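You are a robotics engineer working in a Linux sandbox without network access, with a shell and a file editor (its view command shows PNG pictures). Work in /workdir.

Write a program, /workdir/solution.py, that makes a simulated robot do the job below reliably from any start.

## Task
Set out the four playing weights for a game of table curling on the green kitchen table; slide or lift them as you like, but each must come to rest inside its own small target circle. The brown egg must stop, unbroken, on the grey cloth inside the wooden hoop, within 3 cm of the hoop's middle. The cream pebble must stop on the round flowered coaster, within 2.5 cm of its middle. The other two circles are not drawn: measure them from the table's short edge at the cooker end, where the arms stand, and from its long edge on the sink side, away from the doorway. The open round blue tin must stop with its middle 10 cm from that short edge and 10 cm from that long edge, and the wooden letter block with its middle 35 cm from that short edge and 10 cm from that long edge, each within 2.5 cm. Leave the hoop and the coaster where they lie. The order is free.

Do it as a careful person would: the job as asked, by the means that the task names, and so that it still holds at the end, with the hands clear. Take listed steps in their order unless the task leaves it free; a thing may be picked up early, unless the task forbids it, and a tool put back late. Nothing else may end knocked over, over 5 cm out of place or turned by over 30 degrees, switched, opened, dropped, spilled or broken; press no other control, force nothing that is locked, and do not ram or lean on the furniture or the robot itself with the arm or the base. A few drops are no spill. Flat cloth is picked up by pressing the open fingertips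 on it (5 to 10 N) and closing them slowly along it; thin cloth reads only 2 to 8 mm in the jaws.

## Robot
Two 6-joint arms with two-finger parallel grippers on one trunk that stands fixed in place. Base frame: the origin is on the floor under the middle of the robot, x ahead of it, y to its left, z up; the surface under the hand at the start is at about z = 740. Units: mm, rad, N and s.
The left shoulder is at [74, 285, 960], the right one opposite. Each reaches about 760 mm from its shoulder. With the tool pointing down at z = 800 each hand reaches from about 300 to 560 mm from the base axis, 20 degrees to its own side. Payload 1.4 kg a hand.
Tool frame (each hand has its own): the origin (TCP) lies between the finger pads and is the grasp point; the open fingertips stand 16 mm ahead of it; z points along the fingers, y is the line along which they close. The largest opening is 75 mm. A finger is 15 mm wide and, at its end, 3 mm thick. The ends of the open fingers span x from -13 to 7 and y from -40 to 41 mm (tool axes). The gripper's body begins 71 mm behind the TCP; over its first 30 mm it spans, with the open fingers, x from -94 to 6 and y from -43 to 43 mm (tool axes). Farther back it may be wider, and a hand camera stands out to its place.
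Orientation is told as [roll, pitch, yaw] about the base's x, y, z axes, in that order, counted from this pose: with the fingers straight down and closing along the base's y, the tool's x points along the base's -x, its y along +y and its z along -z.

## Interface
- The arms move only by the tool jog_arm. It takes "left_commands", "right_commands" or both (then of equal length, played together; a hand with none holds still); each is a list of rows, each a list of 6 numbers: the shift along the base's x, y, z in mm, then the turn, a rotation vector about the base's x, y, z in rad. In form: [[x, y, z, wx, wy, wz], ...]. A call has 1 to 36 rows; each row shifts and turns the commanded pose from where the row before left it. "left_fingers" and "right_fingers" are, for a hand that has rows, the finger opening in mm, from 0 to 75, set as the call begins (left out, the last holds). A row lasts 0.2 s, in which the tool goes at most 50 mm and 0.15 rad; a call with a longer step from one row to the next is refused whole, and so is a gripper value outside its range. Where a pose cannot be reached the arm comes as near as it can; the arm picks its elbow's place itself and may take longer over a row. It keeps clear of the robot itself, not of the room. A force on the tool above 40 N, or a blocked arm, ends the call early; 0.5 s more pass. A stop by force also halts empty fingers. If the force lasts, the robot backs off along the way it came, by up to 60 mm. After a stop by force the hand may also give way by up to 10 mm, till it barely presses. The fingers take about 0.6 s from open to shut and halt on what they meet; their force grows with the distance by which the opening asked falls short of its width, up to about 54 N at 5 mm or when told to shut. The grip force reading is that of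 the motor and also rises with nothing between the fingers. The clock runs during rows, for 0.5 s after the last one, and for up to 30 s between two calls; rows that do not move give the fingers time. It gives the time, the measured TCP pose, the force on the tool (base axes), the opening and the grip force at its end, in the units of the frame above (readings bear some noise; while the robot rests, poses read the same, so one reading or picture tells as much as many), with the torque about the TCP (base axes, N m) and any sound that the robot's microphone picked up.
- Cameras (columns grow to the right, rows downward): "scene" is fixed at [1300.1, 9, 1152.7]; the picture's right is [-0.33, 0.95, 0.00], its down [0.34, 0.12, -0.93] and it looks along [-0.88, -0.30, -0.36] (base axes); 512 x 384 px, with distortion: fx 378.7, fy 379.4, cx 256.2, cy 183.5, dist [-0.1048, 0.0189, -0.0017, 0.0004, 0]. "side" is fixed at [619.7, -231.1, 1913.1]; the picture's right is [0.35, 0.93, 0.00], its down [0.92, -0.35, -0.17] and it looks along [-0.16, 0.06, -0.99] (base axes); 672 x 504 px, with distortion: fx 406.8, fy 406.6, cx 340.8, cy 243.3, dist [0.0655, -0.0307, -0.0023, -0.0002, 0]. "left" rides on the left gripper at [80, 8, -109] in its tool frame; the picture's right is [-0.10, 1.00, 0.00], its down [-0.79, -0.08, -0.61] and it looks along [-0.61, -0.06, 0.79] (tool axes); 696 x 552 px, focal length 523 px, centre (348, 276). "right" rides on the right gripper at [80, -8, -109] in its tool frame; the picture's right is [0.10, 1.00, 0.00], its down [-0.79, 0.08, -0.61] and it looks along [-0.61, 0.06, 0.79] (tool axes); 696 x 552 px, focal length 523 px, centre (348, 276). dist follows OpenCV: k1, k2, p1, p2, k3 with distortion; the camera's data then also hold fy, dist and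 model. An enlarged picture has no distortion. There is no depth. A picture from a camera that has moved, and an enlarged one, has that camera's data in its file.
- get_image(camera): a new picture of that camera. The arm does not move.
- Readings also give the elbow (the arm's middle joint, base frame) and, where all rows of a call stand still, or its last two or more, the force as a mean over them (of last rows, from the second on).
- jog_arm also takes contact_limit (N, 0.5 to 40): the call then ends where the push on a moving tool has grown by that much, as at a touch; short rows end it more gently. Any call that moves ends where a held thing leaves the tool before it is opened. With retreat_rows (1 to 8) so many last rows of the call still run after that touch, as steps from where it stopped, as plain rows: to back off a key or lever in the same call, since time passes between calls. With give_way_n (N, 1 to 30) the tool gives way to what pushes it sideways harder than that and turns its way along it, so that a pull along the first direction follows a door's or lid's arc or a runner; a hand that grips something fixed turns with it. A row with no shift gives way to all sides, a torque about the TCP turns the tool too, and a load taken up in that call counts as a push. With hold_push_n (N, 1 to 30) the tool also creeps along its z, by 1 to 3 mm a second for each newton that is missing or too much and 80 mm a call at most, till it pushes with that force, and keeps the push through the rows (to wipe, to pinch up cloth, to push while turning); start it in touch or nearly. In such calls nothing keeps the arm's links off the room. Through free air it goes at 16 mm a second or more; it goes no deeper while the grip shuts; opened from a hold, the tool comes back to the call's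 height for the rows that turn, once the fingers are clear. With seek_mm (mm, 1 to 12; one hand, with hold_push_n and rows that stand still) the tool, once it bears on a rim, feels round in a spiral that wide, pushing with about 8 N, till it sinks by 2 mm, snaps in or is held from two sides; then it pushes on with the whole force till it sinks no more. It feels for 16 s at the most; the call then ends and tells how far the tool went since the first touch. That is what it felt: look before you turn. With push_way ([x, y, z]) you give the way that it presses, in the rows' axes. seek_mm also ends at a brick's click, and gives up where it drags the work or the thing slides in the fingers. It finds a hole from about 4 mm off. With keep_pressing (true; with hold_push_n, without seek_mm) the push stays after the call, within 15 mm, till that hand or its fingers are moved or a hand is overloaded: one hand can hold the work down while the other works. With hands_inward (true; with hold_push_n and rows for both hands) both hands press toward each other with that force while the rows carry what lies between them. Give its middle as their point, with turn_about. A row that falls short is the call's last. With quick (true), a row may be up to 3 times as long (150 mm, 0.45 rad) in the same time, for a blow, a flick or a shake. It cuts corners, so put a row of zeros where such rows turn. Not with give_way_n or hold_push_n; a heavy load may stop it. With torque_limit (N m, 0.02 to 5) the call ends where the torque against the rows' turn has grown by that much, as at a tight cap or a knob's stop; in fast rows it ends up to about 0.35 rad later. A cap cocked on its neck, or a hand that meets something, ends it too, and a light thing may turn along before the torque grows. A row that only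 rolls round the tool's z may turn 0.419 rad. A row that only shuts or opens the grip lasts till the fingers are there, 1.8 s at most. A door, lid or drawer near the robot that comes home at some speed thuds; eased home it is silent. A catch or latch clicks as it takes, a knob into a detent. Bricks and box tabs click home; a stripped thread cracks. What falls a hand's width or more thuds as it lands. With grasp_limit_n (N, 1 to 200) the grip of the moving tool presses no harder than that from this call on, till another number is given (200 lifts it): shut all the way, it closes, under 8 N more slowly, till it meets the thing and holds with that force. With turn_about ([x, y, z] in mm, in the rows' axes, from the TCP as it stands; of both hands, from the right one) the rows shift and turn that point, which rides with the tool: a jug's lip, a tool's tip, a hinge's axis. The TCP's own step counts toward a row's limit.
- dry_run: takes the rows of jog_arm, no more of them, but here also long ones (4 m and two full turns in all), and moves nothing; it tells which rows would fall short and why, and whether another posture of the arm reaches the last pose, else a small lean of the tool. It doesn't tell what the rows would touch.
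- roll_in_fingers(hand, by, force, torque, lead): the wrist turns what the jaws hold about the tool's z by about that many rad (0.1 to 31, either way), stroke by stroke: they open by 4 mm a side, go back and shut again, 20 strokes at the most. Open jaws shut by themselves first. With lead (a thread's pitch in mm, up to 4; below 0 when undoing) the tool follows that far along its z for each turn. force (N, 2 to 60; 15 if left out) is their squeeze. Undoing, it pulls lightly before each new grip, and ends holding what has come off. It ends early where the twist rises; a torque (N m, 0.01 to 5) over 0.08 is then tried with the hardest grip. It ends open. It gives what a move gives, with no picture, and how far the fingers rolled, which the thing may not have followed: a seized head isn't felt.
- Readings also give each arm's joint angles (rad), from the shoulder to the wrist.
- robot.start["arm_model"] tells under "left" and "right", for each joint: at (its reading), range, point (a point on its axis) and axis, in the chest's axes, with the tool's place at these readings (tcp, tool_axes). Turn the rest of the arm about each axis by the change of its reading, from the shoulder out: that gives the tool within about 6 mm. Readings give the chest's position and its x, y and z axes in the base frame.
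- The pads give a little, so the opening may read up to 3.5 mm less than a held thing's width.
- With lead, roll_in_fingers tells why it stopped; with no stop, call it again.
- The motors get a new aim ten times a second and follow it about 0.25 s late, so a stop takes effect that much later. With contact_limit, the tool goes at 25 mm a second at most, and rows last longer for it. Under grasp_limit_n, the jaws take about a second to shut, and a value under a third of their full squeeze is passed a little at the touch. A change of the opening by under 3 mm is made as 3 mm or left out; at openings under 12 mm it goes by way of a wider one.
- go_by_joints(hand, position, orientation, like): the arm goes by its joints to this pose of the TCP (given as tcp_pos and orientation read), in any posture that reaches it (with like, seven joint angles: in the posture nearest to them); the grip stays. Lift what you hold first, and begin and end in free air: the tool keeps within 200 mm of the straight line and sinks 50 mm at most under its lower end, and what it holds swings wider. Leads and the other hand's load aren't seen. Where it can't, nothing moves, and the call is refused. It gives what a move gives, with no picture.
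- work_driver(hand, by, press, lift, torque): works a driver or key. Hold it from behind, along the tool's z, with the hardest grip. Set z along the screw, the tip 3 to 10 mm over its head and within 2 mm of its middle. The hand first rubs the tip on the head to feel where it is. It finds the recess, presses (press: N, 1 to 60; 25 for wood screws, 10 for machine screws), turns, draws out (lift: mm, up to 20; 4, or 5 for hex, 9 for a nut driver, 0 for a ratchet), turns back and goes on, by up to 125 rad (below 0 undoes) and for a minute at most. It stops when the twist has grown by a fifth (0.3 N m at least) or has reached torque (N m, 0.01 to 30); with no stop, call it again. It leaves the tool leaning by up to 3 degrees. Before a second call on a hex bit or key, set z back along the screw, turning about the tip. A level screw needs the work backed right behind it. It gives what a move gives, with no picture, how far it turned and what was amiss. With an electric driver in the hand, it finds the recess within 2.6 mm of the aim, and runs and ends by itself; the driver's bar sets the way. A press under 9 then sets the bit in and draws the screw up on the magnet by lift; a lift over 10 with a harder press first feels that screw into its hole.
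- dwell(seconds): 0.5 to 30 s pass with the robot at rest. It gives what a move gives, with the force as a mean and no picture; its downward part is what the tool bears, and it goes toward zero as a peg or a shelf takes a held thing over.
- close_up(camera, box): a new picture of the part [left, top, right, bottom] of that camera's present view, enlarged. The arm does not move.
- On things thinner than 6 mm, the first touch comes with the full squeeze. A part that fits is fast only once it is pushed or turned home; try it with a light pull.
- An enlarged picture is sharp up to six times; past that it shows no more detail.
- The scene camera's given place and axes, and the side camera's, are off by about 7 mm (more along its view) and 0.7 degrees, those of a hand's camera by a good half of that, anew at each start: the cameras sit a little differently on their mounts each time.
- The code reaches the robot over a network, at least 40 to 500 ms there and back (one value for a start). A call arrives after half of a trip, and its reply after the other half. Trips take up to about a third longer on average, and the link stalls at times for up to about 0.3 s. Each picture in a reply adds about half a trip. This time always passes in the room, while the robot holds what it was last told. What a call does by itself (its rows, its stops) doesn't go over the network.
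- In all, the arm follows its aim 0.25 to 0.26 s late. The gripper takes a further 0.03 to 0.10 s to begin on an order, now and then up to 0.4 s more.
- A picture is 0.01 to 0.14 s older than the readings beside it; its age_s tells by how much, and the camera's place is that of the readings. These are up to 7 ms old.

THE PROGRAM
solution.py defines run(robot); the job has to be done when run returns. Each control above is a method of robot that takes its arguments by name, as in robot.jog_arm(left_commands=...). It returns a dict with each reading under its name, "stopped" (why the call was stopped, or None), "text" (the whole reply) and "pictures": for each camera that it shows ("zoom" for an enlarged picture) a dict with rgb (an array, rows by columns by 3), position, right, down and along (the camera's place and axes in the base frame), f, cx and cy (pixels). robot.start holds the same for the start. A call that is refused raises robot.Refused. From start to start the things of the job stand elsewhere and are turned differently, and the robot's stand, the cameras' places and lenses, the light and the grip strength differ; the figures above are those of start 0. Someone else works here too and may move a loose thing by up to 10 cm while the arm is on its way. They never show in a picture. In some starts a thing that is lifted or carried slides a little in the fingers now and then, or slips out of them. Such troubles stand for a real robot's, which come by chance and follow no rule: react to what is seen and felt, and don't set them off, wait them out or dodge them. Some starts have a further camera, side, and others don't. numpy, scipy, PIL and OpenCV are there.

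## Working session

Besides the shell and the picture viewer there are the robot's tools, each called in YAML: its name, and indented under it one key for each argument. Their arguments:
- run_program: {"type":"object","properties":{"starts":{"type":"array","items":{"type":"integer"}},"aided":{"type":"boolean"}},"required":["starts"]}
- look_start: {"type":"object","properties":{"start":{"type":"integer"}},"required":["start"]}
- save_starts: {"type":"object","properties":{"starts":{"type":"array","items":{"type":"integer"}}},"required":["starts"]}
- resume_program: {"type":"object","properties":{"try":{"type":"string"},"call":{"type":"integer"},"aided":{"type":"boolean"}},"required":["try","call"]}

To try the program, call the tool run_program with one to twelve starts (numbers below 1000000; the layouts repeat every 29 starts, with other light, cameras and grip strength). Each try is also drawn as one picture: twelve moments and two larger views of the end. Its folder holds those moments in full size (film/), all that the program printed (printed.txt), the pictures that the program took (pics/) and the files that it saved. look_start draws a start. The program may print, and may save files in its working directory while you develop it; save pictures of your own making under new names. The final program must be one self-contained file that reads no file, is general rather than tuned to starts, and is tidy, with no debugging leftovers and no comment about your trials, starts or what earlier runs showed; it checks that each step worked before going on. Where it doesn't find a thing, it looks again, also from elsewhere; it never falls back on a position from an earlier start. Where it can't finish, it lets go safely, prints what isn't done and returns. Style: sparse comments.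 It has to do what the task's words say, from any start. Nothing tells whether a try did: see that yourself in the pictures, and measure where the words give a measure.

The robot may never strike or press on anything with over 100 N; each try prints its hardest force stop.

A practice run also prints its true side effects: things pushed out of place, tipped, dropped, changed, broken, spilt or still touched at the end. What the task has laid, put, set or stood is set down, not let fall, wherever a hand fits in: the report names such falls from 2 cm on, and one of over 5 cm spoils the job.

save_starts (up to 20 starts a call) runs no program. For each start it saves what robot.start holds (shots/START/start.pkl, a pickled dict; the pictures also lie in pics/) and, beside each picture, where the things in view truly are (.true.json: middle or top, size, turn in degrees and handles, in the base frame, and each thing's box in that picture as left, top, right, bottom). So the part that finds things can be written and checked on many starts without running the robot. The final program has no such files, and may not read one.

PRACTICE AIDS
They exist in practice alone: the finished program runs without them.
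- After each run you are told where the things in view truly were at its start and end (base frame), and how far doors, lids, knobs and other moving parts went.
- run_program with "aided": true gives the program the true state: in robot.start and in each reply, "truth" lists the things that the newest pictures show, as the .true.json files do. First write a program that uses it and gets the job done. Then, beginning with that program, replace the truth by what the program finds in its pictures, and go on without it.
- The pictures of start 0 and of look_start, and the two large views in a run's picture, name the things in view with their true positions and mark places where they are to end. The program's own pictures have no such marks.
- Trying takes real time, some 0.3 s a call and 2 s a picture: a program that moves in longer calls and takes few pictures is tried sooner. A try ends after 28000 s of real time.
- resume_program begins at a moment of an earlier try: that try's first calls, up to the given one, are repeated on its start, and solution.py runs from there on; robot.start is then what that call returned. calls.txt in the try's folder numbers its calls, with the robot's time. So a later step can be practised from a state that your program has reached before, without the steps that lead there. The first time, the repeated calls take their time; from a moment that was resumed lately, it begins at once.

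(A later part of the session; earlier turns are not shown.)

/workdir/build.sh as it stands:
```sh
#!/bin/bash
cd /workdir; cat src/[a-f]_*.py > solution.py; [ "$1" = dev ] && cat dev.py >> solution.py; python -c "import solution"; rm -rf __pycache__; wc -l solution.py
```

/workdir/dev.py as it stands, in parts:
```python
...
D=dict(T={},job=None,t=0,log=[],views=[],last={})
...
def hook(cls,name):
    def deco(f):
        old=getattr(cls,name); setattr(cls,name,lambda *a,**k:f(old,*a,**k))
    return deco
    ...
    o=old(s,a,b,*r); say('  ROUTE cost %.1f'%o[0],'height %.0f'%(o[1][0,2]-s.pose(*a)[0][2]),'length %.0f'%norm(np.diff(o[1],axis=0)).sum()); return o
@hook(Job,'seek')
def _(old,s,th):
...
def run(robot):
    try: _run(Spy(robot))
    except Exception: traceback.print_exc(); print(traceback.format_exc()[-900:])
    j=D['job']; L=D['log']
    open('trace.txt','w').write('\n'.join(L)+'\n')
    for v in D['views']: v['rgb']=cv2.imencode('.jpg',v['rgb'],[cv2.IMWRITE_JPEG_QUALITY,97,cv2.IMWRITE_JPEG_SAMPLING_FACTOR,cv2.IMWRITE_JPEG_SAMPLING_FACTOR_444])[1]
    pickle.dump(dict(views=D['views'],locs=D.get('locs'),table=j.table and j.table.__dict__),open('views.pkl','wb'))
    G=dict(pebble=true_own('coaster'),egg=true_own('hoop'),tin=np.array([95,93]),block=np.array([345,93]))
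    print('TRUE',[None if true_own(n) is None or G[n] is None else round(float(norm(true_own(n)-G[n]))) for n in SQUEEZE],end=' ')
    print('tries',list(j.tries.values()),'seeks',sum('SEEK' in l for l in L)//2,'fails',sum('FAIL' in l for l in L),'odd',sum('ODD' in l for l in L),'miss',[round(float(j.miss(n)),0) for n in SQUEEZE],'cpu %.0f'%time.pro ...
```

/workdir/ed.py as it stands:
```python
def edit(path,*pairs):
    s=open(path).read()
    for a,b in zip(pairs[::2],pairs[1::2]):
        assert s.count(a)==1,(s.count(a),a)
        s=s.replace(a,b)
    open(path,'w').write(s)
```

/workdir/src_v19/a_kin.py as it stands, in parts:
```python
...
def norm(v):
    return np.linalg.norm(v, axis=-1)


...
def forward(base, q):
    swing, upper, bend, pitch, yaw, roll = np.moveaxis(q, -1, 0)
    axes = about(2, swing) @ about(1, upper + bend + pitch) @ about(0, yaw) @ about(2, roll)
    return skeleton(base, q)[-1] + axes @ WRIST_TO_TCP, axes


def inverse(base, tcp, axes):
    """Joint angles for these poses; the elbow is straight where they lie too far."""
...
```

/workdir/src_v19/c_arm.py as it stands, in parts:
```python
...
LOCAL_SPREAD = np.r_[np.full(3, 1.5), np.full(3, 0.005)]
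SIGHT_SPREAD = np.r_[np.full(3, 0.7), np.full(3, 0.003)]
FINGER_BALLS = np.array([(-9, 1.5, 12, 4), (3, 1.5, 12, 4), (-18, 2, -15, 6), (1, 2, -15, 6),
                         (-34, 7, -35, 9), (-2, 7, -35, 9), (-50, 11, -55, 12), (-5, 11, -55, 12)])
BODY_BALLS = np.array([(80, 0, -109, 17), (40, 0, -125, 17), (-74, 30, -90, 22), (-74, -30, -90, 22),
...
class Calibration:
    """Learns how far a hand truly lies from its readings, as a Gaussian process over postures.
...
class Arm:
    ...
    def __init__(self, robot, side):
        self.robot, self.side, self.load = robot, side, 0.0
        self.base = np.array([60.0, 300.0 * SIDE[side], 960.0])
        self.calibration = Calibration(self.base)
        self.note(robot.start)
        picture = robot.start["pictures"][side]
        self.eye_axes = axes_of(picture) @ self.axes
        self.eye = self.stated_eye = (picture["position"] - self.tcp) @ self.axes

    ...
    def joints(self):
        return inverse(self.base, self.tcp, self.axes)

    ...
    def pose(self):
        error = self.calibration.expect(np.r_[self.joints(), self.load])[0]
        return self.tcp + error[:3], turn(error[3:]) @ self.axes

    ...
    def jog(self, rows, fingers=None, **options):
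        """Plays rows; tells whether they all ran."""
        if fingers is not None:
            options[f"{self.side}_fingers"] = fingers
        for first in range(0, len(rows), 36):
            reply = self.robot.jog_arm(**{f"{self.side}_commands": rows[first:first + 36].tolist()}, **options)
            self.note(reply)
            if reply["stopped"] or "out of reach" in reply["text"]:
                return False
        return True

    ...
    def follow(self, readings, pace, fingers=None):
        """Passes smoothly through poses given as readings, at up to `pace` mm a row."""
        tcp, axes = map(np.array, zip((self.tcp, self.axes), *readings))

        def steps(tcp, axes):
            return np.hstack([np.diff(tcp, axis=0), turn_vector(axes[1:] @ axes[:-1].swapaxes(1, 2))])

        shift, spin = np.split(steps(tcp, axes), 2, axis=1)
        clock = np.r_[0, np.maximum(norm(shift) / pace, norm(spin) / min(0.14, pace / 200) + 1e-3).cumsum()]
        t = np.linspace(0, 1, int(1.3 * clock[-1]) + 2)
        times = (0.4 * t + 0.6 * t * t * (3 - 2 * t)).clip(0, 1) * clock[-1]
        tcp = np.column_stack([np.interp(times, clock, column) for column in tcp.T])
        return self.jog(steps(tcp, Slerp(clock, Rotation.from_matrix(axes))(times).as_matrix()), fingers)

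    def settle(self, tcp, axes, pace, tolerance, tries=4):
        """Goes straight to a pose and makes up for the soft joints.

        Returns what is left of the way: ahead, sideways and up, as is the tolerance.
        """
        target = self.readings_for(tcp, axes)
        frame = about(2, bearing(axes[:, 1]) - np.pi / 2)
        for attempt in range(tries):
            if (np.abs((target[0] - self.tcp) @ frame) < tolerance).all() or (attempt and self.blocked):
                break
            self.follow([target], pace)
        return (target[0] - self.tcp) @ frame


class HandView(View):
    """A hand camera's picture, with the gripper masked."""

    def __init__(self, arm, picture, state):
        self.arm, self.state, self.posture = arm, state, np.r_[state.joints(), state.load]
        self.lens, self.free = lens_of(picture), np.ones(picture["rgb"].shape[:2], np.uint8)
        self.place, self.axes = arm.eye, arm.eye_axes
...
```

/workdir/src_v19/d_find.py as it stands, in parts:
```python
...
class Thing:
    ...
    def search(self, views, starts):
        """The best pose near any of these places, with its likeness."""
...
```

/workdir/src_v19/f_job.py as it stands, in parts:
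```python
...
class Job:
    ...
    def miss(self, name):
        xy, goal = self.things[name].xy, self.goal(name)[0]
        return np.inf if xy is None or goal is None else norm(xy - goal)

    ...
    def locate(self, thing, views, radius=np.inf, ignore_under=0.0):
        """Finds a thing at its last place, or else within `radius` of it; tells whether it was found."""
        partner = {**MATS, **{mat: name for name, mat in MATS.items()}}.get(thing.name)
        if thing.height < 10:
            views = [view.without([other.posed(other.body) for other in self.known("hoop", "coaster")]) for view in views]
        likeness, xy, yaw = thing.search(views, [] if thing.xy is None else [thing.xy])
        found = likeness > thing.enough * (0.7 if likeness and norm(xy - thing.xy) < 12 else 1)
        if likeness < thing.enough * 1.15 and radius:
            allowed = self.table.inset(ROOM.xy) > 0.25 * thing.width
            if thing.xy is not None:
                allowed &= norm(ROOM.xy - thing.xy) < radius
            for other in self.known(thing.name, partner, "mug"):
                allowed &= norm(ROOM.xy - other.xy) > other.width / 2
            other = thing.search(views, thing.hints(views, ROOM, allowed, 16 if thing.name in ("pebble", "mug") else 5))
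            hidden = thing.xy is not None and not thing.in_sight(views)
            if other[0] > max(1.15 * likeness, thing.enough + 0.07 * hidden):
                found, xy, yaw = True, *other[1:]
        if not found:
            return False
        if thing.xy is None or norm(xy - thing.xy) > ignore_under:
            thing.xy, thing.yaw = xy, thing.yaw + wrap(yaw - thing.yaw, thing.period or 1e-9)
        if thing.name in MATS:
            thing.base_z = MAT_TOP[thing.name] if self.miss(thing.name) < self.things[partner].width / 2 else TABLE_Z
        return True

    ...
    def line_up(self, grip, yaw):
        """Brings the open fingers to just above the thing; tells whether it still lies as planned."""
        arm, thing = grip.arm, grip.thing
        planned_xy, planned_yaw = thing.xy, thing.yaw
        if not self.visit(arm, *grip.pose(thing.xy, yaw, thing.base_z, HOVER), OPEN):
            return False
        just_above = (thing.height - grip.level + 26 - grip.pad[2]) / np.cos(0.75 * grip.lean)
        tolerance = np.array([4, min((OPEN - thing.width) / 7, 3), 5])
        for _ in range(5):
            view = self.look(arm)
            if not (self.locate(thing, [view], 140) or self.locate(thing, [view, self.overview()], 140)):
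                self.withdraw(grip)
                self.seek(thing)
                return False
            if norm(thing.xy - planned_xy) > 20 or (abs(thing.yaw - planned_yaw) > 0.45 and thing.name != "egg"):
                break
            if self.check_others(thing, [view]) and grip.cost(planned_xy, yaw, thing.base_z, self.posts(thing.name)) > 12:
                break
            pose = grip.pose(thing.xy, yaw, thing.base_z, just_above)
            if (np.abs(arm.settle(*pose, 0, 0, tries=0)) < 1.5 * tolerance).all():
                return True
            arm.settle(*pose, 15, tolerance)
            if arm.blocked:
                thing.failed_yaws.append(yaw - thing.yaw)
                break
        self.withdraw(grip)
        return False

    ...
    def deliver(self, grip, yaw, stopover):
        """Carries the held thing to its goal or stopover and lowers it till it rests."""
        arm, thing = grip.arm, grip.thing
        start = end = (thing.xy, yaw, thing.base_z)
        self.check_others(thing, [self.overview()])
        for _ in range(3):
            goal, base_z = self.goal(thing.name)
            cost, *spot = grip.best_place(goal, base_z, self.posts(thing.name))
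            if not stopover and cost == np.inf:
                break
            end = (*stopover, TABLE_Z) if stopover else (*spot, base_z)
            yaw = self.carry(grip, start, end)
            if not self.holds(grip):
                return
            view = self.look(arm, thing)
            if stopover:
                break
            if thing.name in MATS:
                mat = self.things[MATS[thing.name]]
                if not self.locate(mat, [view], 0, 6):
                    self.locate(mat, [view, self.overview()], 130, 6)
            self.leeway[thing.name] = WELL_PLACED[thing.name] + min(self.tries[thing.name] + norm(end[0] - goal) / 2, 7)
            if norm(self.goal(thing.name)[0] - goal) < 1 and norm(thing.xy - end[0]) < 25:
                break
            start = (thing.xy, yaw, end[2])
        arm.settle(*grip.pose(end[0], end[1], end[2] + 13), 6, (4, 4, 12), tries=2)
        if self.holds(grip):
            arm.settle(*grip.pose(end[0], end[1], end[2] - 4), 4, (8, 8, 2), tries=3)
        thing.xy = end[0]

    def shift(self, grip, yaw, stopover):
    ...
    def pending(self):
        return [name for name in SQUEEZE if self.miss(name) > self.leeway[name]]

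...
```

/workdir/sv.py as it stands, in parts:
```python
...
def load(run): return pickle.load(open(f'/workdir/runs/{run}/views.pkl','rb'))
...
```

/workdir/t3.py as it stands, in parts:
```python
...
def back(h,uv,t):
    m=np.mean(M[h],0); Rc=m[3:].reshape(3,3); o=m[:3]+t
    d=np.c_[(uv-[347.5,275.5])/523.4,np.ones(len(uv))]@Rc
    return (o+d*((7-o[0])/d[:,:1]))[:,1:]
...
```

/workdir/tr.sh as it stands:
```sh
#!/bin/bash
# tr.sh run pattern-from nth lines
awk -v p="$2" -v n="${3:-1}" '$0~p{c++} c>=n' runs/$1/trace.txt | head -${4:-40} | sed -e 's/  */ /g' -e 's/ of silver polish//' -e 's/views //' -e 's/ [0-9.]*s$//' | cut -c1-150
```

```bash
cd /workdir && python - <<'E'
from ed import edit
edit('src/c_arm.py',
'''SIGHT_SPREAD = np.r_[np.full(3, 0.7), np.full(3, 0.003)]
''','''SIGHT_SPREAD = np.r_[np.full(3, 0.7), np.full(3, 0.003)]
FRICTION_LAG = np.array([3, 10, 5, 4, 4, 4]) / 1000
''',
'''        self.calibration = Calibration(self.base)
''','''        self.calibration = Calibration(self.base)
        self.lead, self.strain = np.zeros(6), np.zeros(3)
''',
'''            options[f"{self.side}_fingers"] = fingers
''','''            options[f"{self.side}_fingers"] = fingers
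        parts = np.maximum(norm(rows[:, :3]) // 49, norm(rows[:, 3:]) // 0.148).astype(int) + 1
        rows = np.repeat(rows / parts[:, None], parts, axis=0)
''',
'''        """Passes smoothly through poses given as readings, at up to `pace` mm a row."""
''','''        """Passes smoothly through poses given as readings, at up to `pace` mm a row.

        Each joint's command leads by as much as friction holds it back.
        """
''',
'''        return self.jog(steps(tcp, Slerp(clock, Rotation.from_matrix(axes))(times).as_matrix()), fingers)
''','''        q = inverse(self.base, tcp, Slerp(clock, Rotation.from_matrix(axes))(times).as_matrix())
        leads = [self.lead]
        for step in np.diff(q, axis=0):
            self.lead = np.clip(self.lead + 6 * step, -FRICTION_LAG, FRICTION_LAG)
            leads.append(self.lead)
        return self.jog(steps(*forward(self.base, q + leads - leads[0])), fingers)
''',
'''        for attempt in range(tries):
''','''        self.strain = np.zeros(3)
        for attempt in range(tries):
''',
'''            self.follow([target], pace)
        return (target[0] - self.tcp) @ frame
''','''            self.follow([target], pace)
            self.strain += target[0] - self.tcp
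        return (target[0] - self.tcp) @ frame

    def relax(self):
        """Takes back the downward push that the last settling has built up."""
        if self.strain[2] < -4:
            self.jog(np.array([[0, 0, -self.strain[2] - 2, 0, 0, 0]]))
        self.strain = np.zeros(3)
''')
edit('dev.py','''@hook(Job,'seek')''','''@hook(Arm,'follow')
def _(old,s,rd,pace,*a):
    rd=list(rd); p=s.tcp; r=old(s,rd,pace,*a); e=rd[-1][0]-s.tcp; D['log'][-1]+=f" pace {pace} res {e}"; D.setdefault('res',[]).append((pace,rd[-1][0]-p,e,s.load,inverse(s.base,*rd[-1])-s.joints(),s.lead.copy())); return r
@hook(Job,'seek')''',"locs=D.get('locs'),","locs=D.get('locs'),res=D.get('res'),")
E
grep -n "FORCE\|force on" -B8 -A4 runs/019_start21/trace.txt | sed -e 's/  */ /g' | cut -c1-260
```

```text
153- 211.0 TRUTH alphabet block [419. -10. 773.] -> [334. 41. 770.] tilt 1
154- 212.8 jog r 6 [-86.8 50.6 0.1] went [-87.3 51.8 1.5] F [2.3, 2.1, -2.7] w 35.6 16.6 
155- 212.8 fit True [(96, 113, 1.0), (213, 219, 1.2)] [ 0.2 -0. -1.3] [-0.4 -0.2 -0.1]
156- 212.8 TRUTH alphabet block [334. 41. 770.] -> [336. 44. 762.] tilt 3
157- 215.5 jog r 7 [ 0.3 -1.5 -20.1] went [ 2.5 2.2 -8.6] F [0.8, -0.2, 1.9] w 35.6 16.1 
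158- 217.0 jog r 5 [ -2.1 -3.4 -11.7] went [-0.4 -2.1 -4.2] F [-3.0, -3.1, 5.5] w 35.6 16.5 
159- 218.2 jog r 3 [-1.7 -1.3 -7.5] went [ 0.5 0.8 -1.4] F [-4.6, -4.0, 9.5] w 35.6 16.4 
160- 219.1 jog r 2 [0. 0. 0.] went [-0.7 -0.3 -7.9] F [-0.1, -0.5, 2.0] w 55.4 0.1 56.0
161: 219.1 ODD {'stopped': 'stopped in row 1 (right hand): the force on the tool passed its limit at 40 N (the readings are from after the stop); the commanded pose is now the measured one'}
162- 221.1 jog r 7 [-16.5 -18.9 92.5] went [-16.9 -19.9 86.7] F [1.7, 1.5, -1.5] w 55.4 0.1 
163- 221.1 fit True [(182, 206, 0.8), (396, 400, 0.7)] [-0.6 0.8 -0.1] [-0.2 -0.1 0. ]
164- 221.1 locate block OK [0.57] views [34] moved [1.8 4. ] err [3.5 1.3] yaw 50 0.1s
165- 221.1 DONE block miss 4.4
```

```bash
cd /workdir && python - <<'E'
from ed import edit
edit('src/f_job.py',
'''        if not found:
            return False
''','''        if not found:
            return False
        if thing.name == "coaster" and self.miss("pebble") < 25 and not self.arms[0].load + self.arms[1].load:
            ignore_under = 35
''',
'''            if norm(thing.xy - planned_xy) > 20 or (abs(thing.yaw - planned_yaw) > 0.45 and thing.name != "egg"):
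                break
''','''            if norm(thing.xy - planned_xy) > 20 or (abs(thing.yaw - planned_yaw) > 0.45 and thing.name != "egg"):
                break
            if thing.name not in self.pending():
                break
''',
'''            arm.settle(*grip.pose(end[0], end[1], end[2] - 4), 4, (8, 8, 2), tries=3)
''','''            arm.settle(*grip.pose(end[0], end[1], end[2] - 4), 4, (8, 8, 2), tries=3)
            arm.relax()
''')
E
./build.sh dev
```

```text
1464 solution.py
```

run_program:
  starts: [3,25,7,9,24]
  aided: true

```text
start 3: the program ran to its end; ended at 268 s after 144 calls; force stops 0; side effects: none; picture: runs/021_start3/film.png
truly, at the start (base frame, mm): egg middle [228.0, -64.0, 761.0], turned -160.0 degrees; darning hoop middle [269.0, -305.0, 744.0], turned 31.0 degrees; pebble middle [624.0, 80.0, 761.0], turned 0.0 degrees; cork coaster middle [578.0, -155.0, 742.0], turned 88.0 degrees; tin of silver polish middle [477.0, -9.0, 748.0], turned 114.0 degrees; kitchen table top [625.0, -200.0, 740.0], turned 0.0 degrees; alphabet block middle [489.0, -98.0, 758.0], turned -21.0 degrees; mug middle [679.0, -340.0, 787.0], turned 0.0 degrees
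truly, at the end (base frame, mm): egg middle [267.0, -303.0, 762.0], turned 174.0 degrees; darning hoop middle [269.0, -305.0, 744.0], turned 31.0 degrees; pebble middle [583.0, -154.0, 765.0], turned 2.0 degrees; cork coaster middle [579.0, -155.0, 742.0], turned 88.0 degrees; tin of silver polish middle [293.0, 16.0, 748.0], turned 140.0 degrees; kitchen table top [625.0, -200.0, 740.0], turned 0.0 degrees; alphabet block middle [541.0, 17.0, 758.0], turned 30.0 degrees
TRUE [4, 3, 1, 2] tries [1, 1, 2, 1] seeks 0 fails 1 odd 1 miss [2.0, 2.0, 3.0, 1.0] cpu 114 mem 577

start 25: the program ran to its end; ended at 254 s after 142 calls; force stops 0; side effects: none; picture: runs/021_start25/film.png
truly, at the start (base frame, mm): egg middle [259.0, 195.0, 761.0], turned -26.0 degrees; darning hoop middle [422.0, 37.0, 744.0], turned 64.0 degrees; pebble middle [441.0, 364.0, 761.0], turned 45.0 degrees; cork coaster middle [632.0, 499.0, 742.0], turned 83.0 degrees; tin of silver polish middle [355.0, 317.0, 748.0], turned -139.0 degrees; kitchen table top [619.0, 336.0, 740.0], turned 45.0 degrees; alphabet block middle [344.0, 223.0, 758.0], turned 150.0 degrees
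truly, at the end (base frame, mm): egg middle [420.0, 37.0, 762.0], turned -26.0 degrees; darning hoop middle [422.0, 37.0, 744.0], turned 64.0 degrees; pebble middle [626.0, 495.0, 765.0], turned 19.0 degrees; cork coaster middle [632.0, 499.0, 742.0], turned 83.0 degrees; tin of silver polish middle [228.0, 249.0, 748.0], turned 129.0 degrees; kitchen table top [619.0, 336.0, 740.0], turned 45.0 degrees; alphabet block middle [407.0, 427.0, 758.0], turned -150.0 degrees
TRUE [7, 2, 6, 3] tries [3, 1, 2, 1] seeks 0 fails 1 odd 0 miss [8.0, 1.0, 2.0, 2.0] cpu 117 mem 577

start 7: the program ran to its end; ended at 278 s after 159 calls; force stops 0; side effects: none; picture: runs/021_start7/film.png
truly, at the start (base frame, mm): egg middle [215.0, 8.0, 761.0], turned 146.0 degrees; darning hoop middle [270.0, -237.0, 744.0], turned 72.0 degrees; pebble middle [557.0, 29.0, 761.0], turned 0.0 degrees; cork coaster middle [670.0, 60.0, 742.0], turned 103.0 degrees; tin of silver polish middle [446.0, 55.0, 748.0], turned -10.0 degrees; kitchen table top [625.0, -150.0, 740.0], turned 0.0 degrees; alphabet block middle [446.0, -123.0, 758.0], turned -66.0 degrees
truly, at the end (base frame, mm): egg middle [265.0, -235.0, 762.0], turned -180.0 degrees; darning hoop middle [270.0, -237.0, 744.0], turned 72.0 degrees; pebble middle [668.0, 63.0, 765.0], turned -16.0 degrees; cork coaster middle [672.0, 59.0, 742.0], turned 103.0 degrees; tin of silver polish middle [293.0, 66.0, 748.0], turned -39.0 degrees; kitchen table top [625.0, -150.0, 740.0], turned 0.0 degrees; alphabet block middle [538.0, 70.0, 758.0], turned -49.0 degrees
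TRUE [6, 5, 1, 6] tries [1, 1, 3, 1] seeks 1 fails 7 odd 0 miss [13.0, 2.0, 1.0, 7.0] cpu 121 mem 578

start 9: the program ran to its end; ended at 443 s after 229 calls; force stops 0; side effects: none; picture: runs/021_start9/film.png
truly, at the start (base frame, mm): egg middle [416.0, -173.0, 761.0], turned 19.0 degrees; darning hoop middle [600.0, -314.0, 744.0], turned -169.0 degrees; pebble middle [649.0, 121.0, 761.0], turned 45.0 degrees; cork coaster middle [676.0, 249.0, 742.0], turned -152.0 degrees; tin of silver polish middle [429.0, 9.0, 748.0], turned 30.0 degrees; kitchen table top [689.0, 53.0, 740.0], turned 45.0 degrees; alphabet block middle [546.0, 8.0, 758.0], turned 70.0 degrees
truly, at the end (base frame, mm): egg middle [602.0, -316.0, 762.0], turned 7.0 degrees; darning hoop middle [600.0, -314.0, 744.0], turned -169.0 degrees; pebble middle [681.0, 263.0, 765.0], turned -16.0 degrees; cork coaster middle [672.0, 264.0, 742.0], turned -154.0 degrees; tin of silver polish middle [302.0, -32.0, 748.0], turned 53.0 degrees; kitchen table top [689.0, 53.0, 740.0], turned 45.0 degrees; alphabet block middle [478.0, 145.0, 758.0], turned 71.0 degrees
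TRUE [9, 3, 2, 2] tries [6, 1, 5, 1] seeks 0 fails 2 odd 2 miss [10.0, 2.0, 0.0, 1.0] cpu 212 mem 575

start 24: the program ran to its end; ended at 488 s after 261 calls; force stops 0; side effects: none; picture: runs/021_start24/film.png
truly, at the start (base frame, mm): egg middle [281.0, 60.0, 761.0], turned 82.0 degrees; darning hoop middle [402.0, -168.0, 744.0], turned -5.0 degrees; pebble middle [532.0, 98.0, 761.0], turned 0.0 degrees; cork coaster middle [699.0, 109.0, 742.0], turned -19.0 degrees; tin of silver polish middle [373.0, 92.0, 748.0], turned -93.0 degrees; kitchen table top [675.0, -150.0, 740.0], turned 0.0 degrees; alphabet block middle [353.0, -26.0, 758.0], turned -172.0 degrees
truly, at the end (base frame, mm): egg middle [405.0, -164.0, 761.0], turned 20.0 degrees; darning hoop middle [402.0, -168.0, 744.0], turned -5.0 degrees; pebble middle [687.0, 114.0, 765.0], turned -21.0 degrees; cork coaster middle [702.0, 108.0, 742.0], turned -19.0 degrees; tin of silver polish middle [373.0, 92.0, 748.0], turned -93.0 degrees; kitchen table top [675.0, -150.0, 740.0], turned 0.0 degrees; alphabet block middle [593.0, 64.0, 758.0], turned -111.0 degrees
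Not done: the tin is 42 mm off its mark.
TRUE [16, 5, 40, 2] tries [3, 1, 9, 5] seeks 1 fails 5 odd 1 miss [13.0, 2.0, 42.0, 6.0] cpu 228 mem 578
```

```bash
cd /workdir && python sm.py 021; cat > res.py <<'E'
import pickle,glob,sys,numpy as np
np.set_printoptions(precision=1,suppress=True,linewidth=170)
for pat in sys.argv[1:]:
  for f in sorted(glob.glob(f'runs/{pat}*/views.pkl')):
    R=pickle.load(open(f,'rb'))['res']; o=[f.split('/')[1]]
    for pace in (45,15,8,10,22,6):
        e=np.array([r[2] for r in R if r[0]==pace])
        if len(e): o.append('p%d n%d xy%.1f z%.1f±%.1f(%.0f..%.0f)'%(pace,len(e),np.linalg.norm(e[:,:2],axis=1).mean(),e[:,2].mean(),e[:,2].std(),e[:,2].min(),e[:,2].max()))
    q=np.array([r[4]*np.sign(r[5]) for r in R if r[0] in(15,22,6,20)])
    print(' '.join(o),np.median(q,0)*1e3)
E
python res.py 021
```

```text
start24 | peb L41s7y-1 f-peb mv-peb73 | peb L41s7y-14 w59 SLIP f-peb f-peb mv-peb65 seek-pebble | peb L41s7y-4 w59 | egg R0y85 w42 | tin L0y-30 NO75 | tin L0y-70 BAD-blo19@227.4 NO75 | tin L0y-20 mv-blo21 NO75 | tin L0y-60 NO75 | blo L28y-80 w35 | tin L0y-30 BAD-blo38@311.2 NO74 | blo L28y-18 BAD-blo30@327.2 BAD-blo31@331.4 NO31 BAD-blo28@342.8 | blo L28y-38 BAD-blo32@347.3 BAD-blo31@351.8 NO31 BAD-blo30@363.4 | blo L28y-11 BAD-blo28@371.0 f-coa BAD-blo31@375.8 NO31 BAD-blo29@387.9 | tin L0y-70 NO74 | tin L0y-20 NO74 | tin L0y-60 NO74 | tin L0y-30 NO74 | blo L28y-45 BAD-blo33@474.6 mv-blo37 | I | I | I
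start25 | peb L28y45 w59 | egg L0y-28 w42 mv-mug46 | tin L0y10 NO74 | tin L0y50 w65 BAD-peb14@182.7 | peb L35y-36 | blo L0y-29 w35 | peb L41y-45 | I
start3 | peb R50y8 w59 f-coa | egg R0y18 w42 | tin R10y30 w65 SLIP | tin R10y30 w66 | blo R20y-23 w35 | I
start7 | peb L41y-4 w58 BAD-mug55@99.9 f-coa | egg R0y-11 f-egg w43 f-coa | tin L0y-30 NO74 | tin L0y-70 NO74 | tin L0y-20 w65 f-coa | blo R28y25 w35 f-coa | I f-coa f-blo seek-block
start9 | peb L35y21 mv-peb63 | peb L50s7y25 mv-peb24 | peb L56y21 BAD-coa19@97.3 mv-coa23 NO51 BAD-coa19@112.1 | peb L56s12y23 NO75 BAD-coa19@134.5 | egg R20y12 w41 f-peb | tin L0y-70 w67 SLIP mv-tin31 | tin L0y-44 NO75 | tin R0y6 NO74 | tin L0y-34 NO75 | blo L20y-23 w35 | tin R0y16 w66 | peb L56s12y22 mv-coa22 w61 SLIP | peb L41y32 w61 f-coa | I
021_start24 p45 n41 xy2.2 z-0.4±2.6(-9..6) p15 n17 xy1.6 z-0.6±1.7(-4..2) p8 n29 xy1.1 z-4.8±2.9(-7..2) p10 n7 xy5.3 z5.2±6.1(-4..16) p22 n8 xy2.6 z-2.3±4.5(-13..2) [-0.8  5.7  4.  -1.7  0.7  0.5]
021_start25 p45 n26 xy2.0 z0.0±3.0(-6..7) p15 n6 xy1.5 z-0.6±1.2(-2..1) p8 n5 xy1.2 z-1.4±4.0(-9..1) p10 n5 xy2.9 z1.7±3.7(-3..8) p22 n8 xy1.9 z0.2±1.8(-2..4) p6 n3 xy3.8 z1.5±7.9(-7..12) [ 1.3  0.9  6.9  4.4 -1.1  0.9]
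021_start3 p45 n23 xy2.1 z-0.2±2.0(-6..4) p15 n5 xy1.7 z-1.6±1.9(-5..1) p8 n7 xy1.7 z-0.3±4.1(-9..4) p10 n10 xy3.3 z4.3±7.9(-7..18) p22 n8 xy2.0 z-2.3±2.4(-7..0) [-0.6 -3.6  0.2  0.5 -0.5  2.3]
021_start7 p45 n30 xy3.2 z-0.1±3.1(-10..6) p15 n7 xy1.6 z-0.9±2.0(-4..2) p8 n8 xy2.5 z-4.4±5.0(-10..2) p10 n7 xy2.9 z3.9±6.3(-3..17) p22 n7 xy2.1 z-0.9±2.9(-4..5) p6 n1 xy1.6 z0.2±0.0(0..0) [ 1.  -5.3  2.2  3.1 -0.8 -1.7]
021_start9 p45 n37 xy2.7 z-1.3±3.6(-10..5) p15 n14 xy1.6 z0.3±1.5(-3..3) p8 n19 xy1.7 z-4.1±7.0(-14..8) p10 n14 xy2.9 z3.9±5.7(-3..17) p22 n9 xy3.6 z-1.8±7.0(-16..13) [-0.7  1.4  0.8  1.2 -0.1 -1.3]
```

View /workdir/runs/021_start24/film.png

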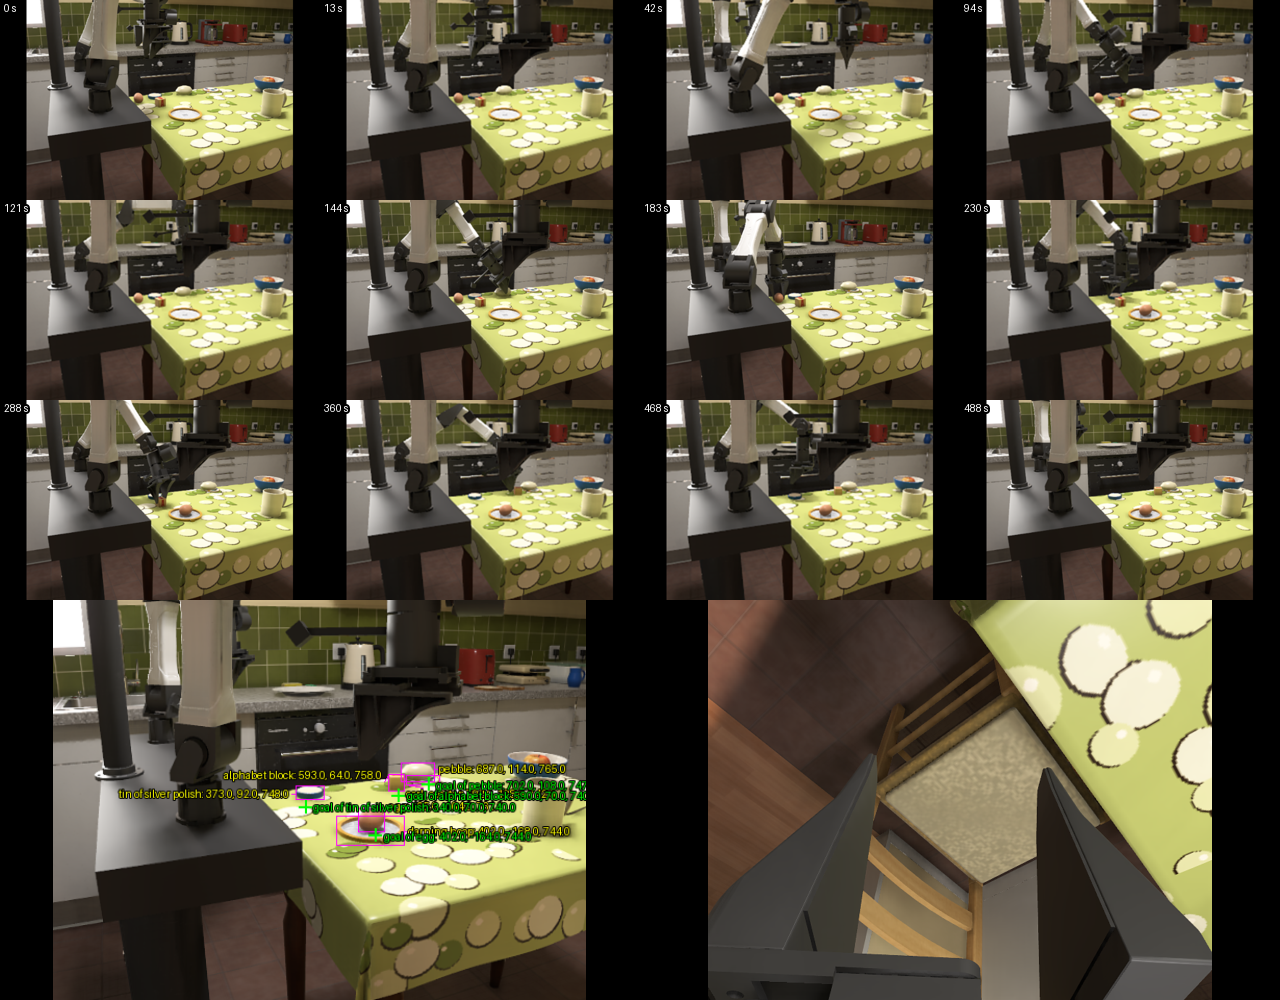

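```bash
cd /workdir && sed -i 's/cut -c1-150/cut -c1-170/' tr.sh; grep SURVEY runs/021_start24/trace.txt | cut -c1-420; ./tr.sh 021_start24 'SHIFT tin' 1 38 | grep -v "fit True"; cat sv.py | head -40; python - <<'E'
import json,glob
f=sorted(glob.glob('/workdir/shots/24/pics/*.true.json'))[0]
for f in sorted(glob.glob('/workdir/shots/24/pics/*.true.json')):
    d=json.load(open(f)); d=d if isinstance(d,list) else d.get('things',d)
    for t in d:
        if 'tin' in t['name']: print(t)
E
```

```text
  50.6 SURVEY True [(2870, 4622, 6.9), (6939, 7945, 7.0), (10532, 11104, 7.3)] (array([862., 620.]), 35) [(7, array([  79.8,    4.6, -111.8]), array([ 0.6,  0.4,  0.4,  0.4,  1.2, -0.3]), array([ 4.1,  3.6, -0.1])), (7, array([  84.1,   -8. , -112.9]), array([ 0.1,  0.1,  0.1, -2.4, -0.9, -0.9]), array([-5.8, -1.5, -0.1]))] cpu 76
 200.6 SHIFT tin left lean 0 short 0 yaw -30 [375. 96.4] -> [341.8 68.9]
 205.4 jog r 12 [-156.9 -288.9 126.8] went [-152.2 -288.4 129.4] F [0.6, -0.5, -0.7] w 63.0 0.1 pace 45 res [-1.6 -0.3 -0.6]
 208.8 jog l 14 [ 131.2 -381.6 -148.2] went [ 130.1 -380.6 -143.9] F [-0.5, 0.9, 0.2] w 75.0 0.1 75.0 pace 45 res [0.7 3.7 1.1]
 208.8 locate tin OK [0.69] [34] moved [ 0.3 -1.7] err [3. 0.7] yaw 0
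 212.9 jog l 6 [ -1.6 4.4 -63.5] went [ 2.7 0.4 -63.4] F [-2.8, 1.4, 2.9] w 75.0 0.1 pace 15 res [-1.9 0.7 1.6]
 212.9 locate tin OK [0.64] [35] moved [ 0.5 -1.1] err [3.5 1.9] yaw 0
 216.2 jog l 4 [ -2.2 -1.5 -19.8] went [ -1.6 -1.3 -12.5] F [-0.3, 0.9, 4.4] w 75.0 0.0 pace 8 res [-0.4 0.9 -7.2]
 217.2 jog l 2 [ 1.1 3. -7.2] went [ 0.8 1.4 -0.6] F [1.3, -1.1, 8.3] w 75.0 0.0 pace 8 res [-1.2 -0.5 -6.6]
 217.2 TAKE False width 75.0 left [-1.2 -0.5 -6.6]
 218.2 jog l 2 [0. 0. 0.] went [-0.1 0. 0.1] F [1.4, -0.5, 7.7] w 75.0 0.1 75.0
 220.0 jog l 6 [ 3. -1.2 92.6] went [-6.2 4.9 65.8] F [-0.4, 0.3, -2.5] w 75.0 0.0 pace 20 res [ 6.5 -4.3 17.2]
 220.0 locate tin OK [0.68] [36] moved [-0.2 1. ] err [3.3 0.9] yaw 0
 220.0 DONE tin miss 42.4
 220.0 SHIFT tin left lean 0 short 0 yaw -70 [375.6 94.6] -> [341.8 68.9]
 223.6 jog l 7 [ 7. -3.2 13.2] went [ 9.8 -4.7 14.3] F [1.2, -0.7, -2.8] w 75.0 0.0 75.0 pace 45 res [-2.4 2.1 -0.9]
 223.6 locate tin OK [0.69] [37] moved [-1.2 -0.6] err [2.1 1.5] yaw 0
 227.4 jog l 6 [ -8.3 3.9 -73. ] went [ -3.3 0.9 -61.6] F [3.3, -1.8, 0.9] w 75.0 0.1 pace 15 res [-0.7 -0.3 -2.2]
 227.4 locate tin OK [0.67] [38] moved [ 0.9 -0.3] err [3. 1.9] yaw 0
 227.4 locate block OK [0.23] [38] moved [-10.6 17.5] err [ -8.6 -17. ] yaw 44
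 230.4 jog l 4 [ -0. -1.7 -24.2] went [ 0.6 -1.6 -17.6] F [-3.2, 3.4, 5.5] w 75.0 0.0 pace 8 res [-0.3 0.5 -6.9]
 231.4 jog l 2 [ 0.5 1.7 -7. ] went [ 0.5 1.1 -0.3] F [-2.5, 2.8, 8.6] w 75.0 0.1 pace 8 res [-0.8 -0.6 -6.6]
 231.4 TAKE False width 75.0 left [-0.8 -0.5 -6.6]
 232.4 jog l 2 [0. 0. 0.] went [0.1 0. 0. ] F [-1.9, 1.9, 7.1] w 75.0 0.0 75.0
 234.3 jog l 6 [ 2.8 -1.5 92.9] went [-3.5 2.6 68.9] F [-1.5, -0.2, -2.4] w 75.0 0.0 pace 20 res [ 3.7 -1.9 14.6]
 234.3 locate tin OK [0.68] [39] moved [-0.3 0.8] err [2.7 1. ] yaw 0
 234.3 DONE tin miss 41.8
 234.3 SHIFT tin left lean 0 short 0 yaw -20 [374.9 94.5] -> [341.8 68.9]
 238.1 jog l 9 [-1.3 -0.9 1.6] went [-0.2 -3. 10.5] F [-3.9, 2.0, -0.2] w 75.0 0.0 75.0 pace 45 res [ 0.3 0.2 -2. ]
 238.1 locate tin OK [0.69] [40] moved [1. 1.4] err [ 3.7 -0.3] yaw 0
 238.1 locate block OK [0.42] [40] moved [ 11.7 -17.4] err [3.1 0.4] yaw 10
 242.3 jog l 6 [ -1. 1.3 -66.9] went [ 3.6 -0.8 -64.9] F [1.0, 0.0, 1.7] w 75.0 0.0 pace 15 res [-2.4 2. 0. ]
"""sv.py out.png run:view[:thing] ...  montage of logged views with the fitted outline"""
import sys,pickle,numpy as np,cv2,glob
src=''.join(open(f).read() for f in sorted(glob.glob('/workdir/src/[a-f]_*.py'))); exec(src)
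def load(run): return pickle.load(open(f'/workdir/runs/{run}/views.pkl','rb'))
def mk(v):
    rgb=cv2.imdecode(v['rgb'],1); free=np.unpackbits(v['free'])[:rgb.shape[0]*rgb.shape[1]].reshape(rgb.shape[:2])
    return View(rgb,v['lens'],v['place'],v['axes'],free)
if __name__=='__main__':
    tiles=[];C={}
    for a in sys.argv[2:]:
        run,i=a.split(':')[:2]; i=int(i); d=C.setdefault(run,None) or load(run); C[run]=d; v=mk(d['views'][i]); im=v.rgb.copy(); T=make_things()
        for name,ids,b,xy,yaw,bz,r,tr in d['locs']:
            if i in ids and xy is not None:
                th=T[name]; th.xy,th.yaw,th.base_z=xy,yaw,bz
                p=v.project(th.posed(th.body))
                if (p!=-1e3).all(): cv2.polylines(im,[(cv2.convexHull(p.astype(np.float32))*8).clip(-1e5,1e5).astype(np.int32)],True,(255,0,255) if r else (255,0,0),1,cv2.LINE_AA,3)
        im=cv2.resize(im,(696,552),interpolation=cv2.INTER_AREA); cv2.putText(im,a,(5,20),0,0.7,(0,0,255),2); tiles.append(im)
    n=2 if len(tiles) in(2,4) else 3 if len(tiles)>1 else 1
    while len(tiles)%n: tiles.append(0*tiles[0])
    m=np.vstack([np.hstack(tiles[k:k+n]) for k in range(0,len(tiles),n)])
    if m.shape[1]>1500: m=cv2.resize(m,None,fx=1500/m.shape[1],fy=1500/m.shape[1],interpolation=cv2.INTER_AREA)
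    cv2.imwrite(sys.argv[1],m[...,::-1])
{'name': 'tin of silver polish', 'centre': [373.0, 92.0, 748.0], 'size': [66.0, 66.0, 16.0], 'yaw': -93.0, 'tilt': 0, 'foot_top_z': [740.0, 756.0], 'box': [193, 24, 316, 150]}
{'name': 'tin of silver polish', 'centre': [373.0, 92.0, 748.0], 'size': [66.0, 66.0, 16.0], 'yaw': -93.0, 'tilt': 0, 'foot_top_z': [740.0, 756.0], 'box': [484, 163, 571, 240]}
{'name': 'tin of silver polish', 'centre': [373.0, 92.0, 748.0], 'size': [66.0, 66.0, 16.0], 'yaw': -93.0, 'tilt': 0, 'foot_top_z': [740.0, 756.0], 'box': [233, 178, 260, 191]}
{'name': 'tin of silver polish', 'centre': [373.0, 92.0, 748.0], 'size': [66.0, 66.0, 16.0], 'yaw': -93.0, 'tilt': 0, 'foot_top_z': [740.0, 756.0], 'box': [400, 228, 420, 247]}
```

```bash
cd /workdir && python sv.py /tmp/a.png 021_start24:35 021_start24:38 021_start24:34 021_start24:37; python - <<'E'
import re,glob,numpy as np,json
# all tin takes: hand yaw, tin true yaw, err, result
for f in sorted(glob.glob('/workdir/runs/0[12]*/trace.txt')):
    run=f.split('/')[-2]; st=int(run.split('start')[1]); 
    if int(run[:3])<16: continue
    ty=None
    for g in glob.glob(f'/workdir/shots/{st}/pics/*.true.json'):
        d=json.load(open(g)); d=d if isinstance(d,list) else d.get('things',d)
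        for t in d:
            if 'tin of' in t['name']: ty=t['yaw']
            if 'table' in t['name']: tb=t['yaw']
    cur=None;o=[]
    for l in open(f):
        w=l.split()
        if len(w)>2 and w[1]=='SHIFT': cur=(int(w[9]),int(w[5])) if w[2]=='tin' else None
        if cur and 'locate tin OK' in l: e=np.array(re.search(r'err \[(.*?)\]',l)[1].split(),float)
        if cur and 'TAKE' in l:
            left=np.array(re.search(r'left \[(.*?)\]',l)[1].split(),float); a=np.radians(cur[0])
            o.append('%s y%d rel%d side%.1f z%.0f'%('OK' if w[2]=='True' else 'no',cur[0],(cur[0]-ty)%180,left[:2]@[-np.sin(a),np.cos(a)],left[2]))
    print(run,ty,' | '.join(o))
E
```

```text
016_start22 -83.0 no y-30 rel53 side-0.9 z-2 | no y-30 rel53 side0.4 z-0 | no y-30 rel53 side0.5 z4 | no y-30 rel53 side-0.4 z4 | no y60 rel143 side-0.5 z0 | no y-30 rel53 side2.4 z2 | OK y20 rel103 side0.4 z1
016_start28 69.0 no y-50 rel61 side1.8 z-1 | OK y-50 rel61 side-0.8 z0 | no y-50 rel61 side-0.3 z-2 | no y-60 rel51 side1.3 z0 | no y-90 rel21 side-13.5 z-9 | no y-90 rel21 side-7.1 z-0 | no y-60 rel51 side-0.9 z-1 | no y-80 rel31 side6.2 z-1 | no y-90 rel21 side2.8 z-2
016_start5 -81.0 no y-30 rel51 side-0.9 z3 | no y-30 rel51 side1.5 z-0 | no y-60 rel21 side1.0 z2 | OK y0 rel81 side0.1 z0
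018_start13 -92.0 no y-20 rel72 side-0.6 z-8 | no y-60 rel32 side-4.3 z-9 | OK y-10 rel82 side-0.5 z0
018_start2 -81.0 no y-40 rel41 side0.1 z-10 | OK y0 rel81 side-1.0 z0
018_start5 -81.0 no y-40 rel41 side0.4 z-9 | OK y0 rel81 side-1.5 z0
018_start8 -85.0 no y-40 rel45 side-0.2 z-9 | OK y0 rel85 side-1.5 z0
019_start17 162.0 OK y-30 rel168 side-1.4 z0
019_start18 -89.0 no y-30 rel59 side-0.2 z-14 | OK y10 rel99 side1.7 z-0
019_start21 133.0 OK y30 rel77 side0.4 z0
019_start22 -83.0 no y-30 rel53 side0.8 z-7 | OK y10 rel93 side-0.2 z0
019_start28 69.0 no y-50 rel61 side1.0 z-14 | OK y-10 rel101 side-0.4 z0
021_start24 -93.0 no y-30 rel63 side-1.0 z-7 | no y-70 rel23 side-0.9 z-7 | no y-20 rel73 side1.3 z-6 | no y-60 rel33 side0.7 z-6 | no y-30 rel63 side0.7 z-6 | no y-70 rel23 side0.2 z-7 | no y-20 rel73 side-0.5 z-6 | no y-60 rel33 side0.9 z-6 | no y-30 rel63 side0.9 z-6
021_start25 -139.0 no y10 rel149 side-0.7 z-9 | OK y50 rel9 side-2.0 z0
021_start3 114.0 OK y30 rel96 side0.0 z0 | OK y30 rel96 side2.0 z0
021_start7 -10.0 no y-30 rel160 side1.1 z-8 | no y-70 rel120 side-1.4 z-9 | OK y-20 rel170 side-0.5 z0
021_start9 30.0 OK y-70 rel80 side-0.9 z-0 | no y-44 rel106 side-0.7 z-12 | no y6 rel156 side-1.2 z-12 | no y-34 rel116 side-0.3 z-12 | OK y16 rel166 side-0.3 z-0
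```

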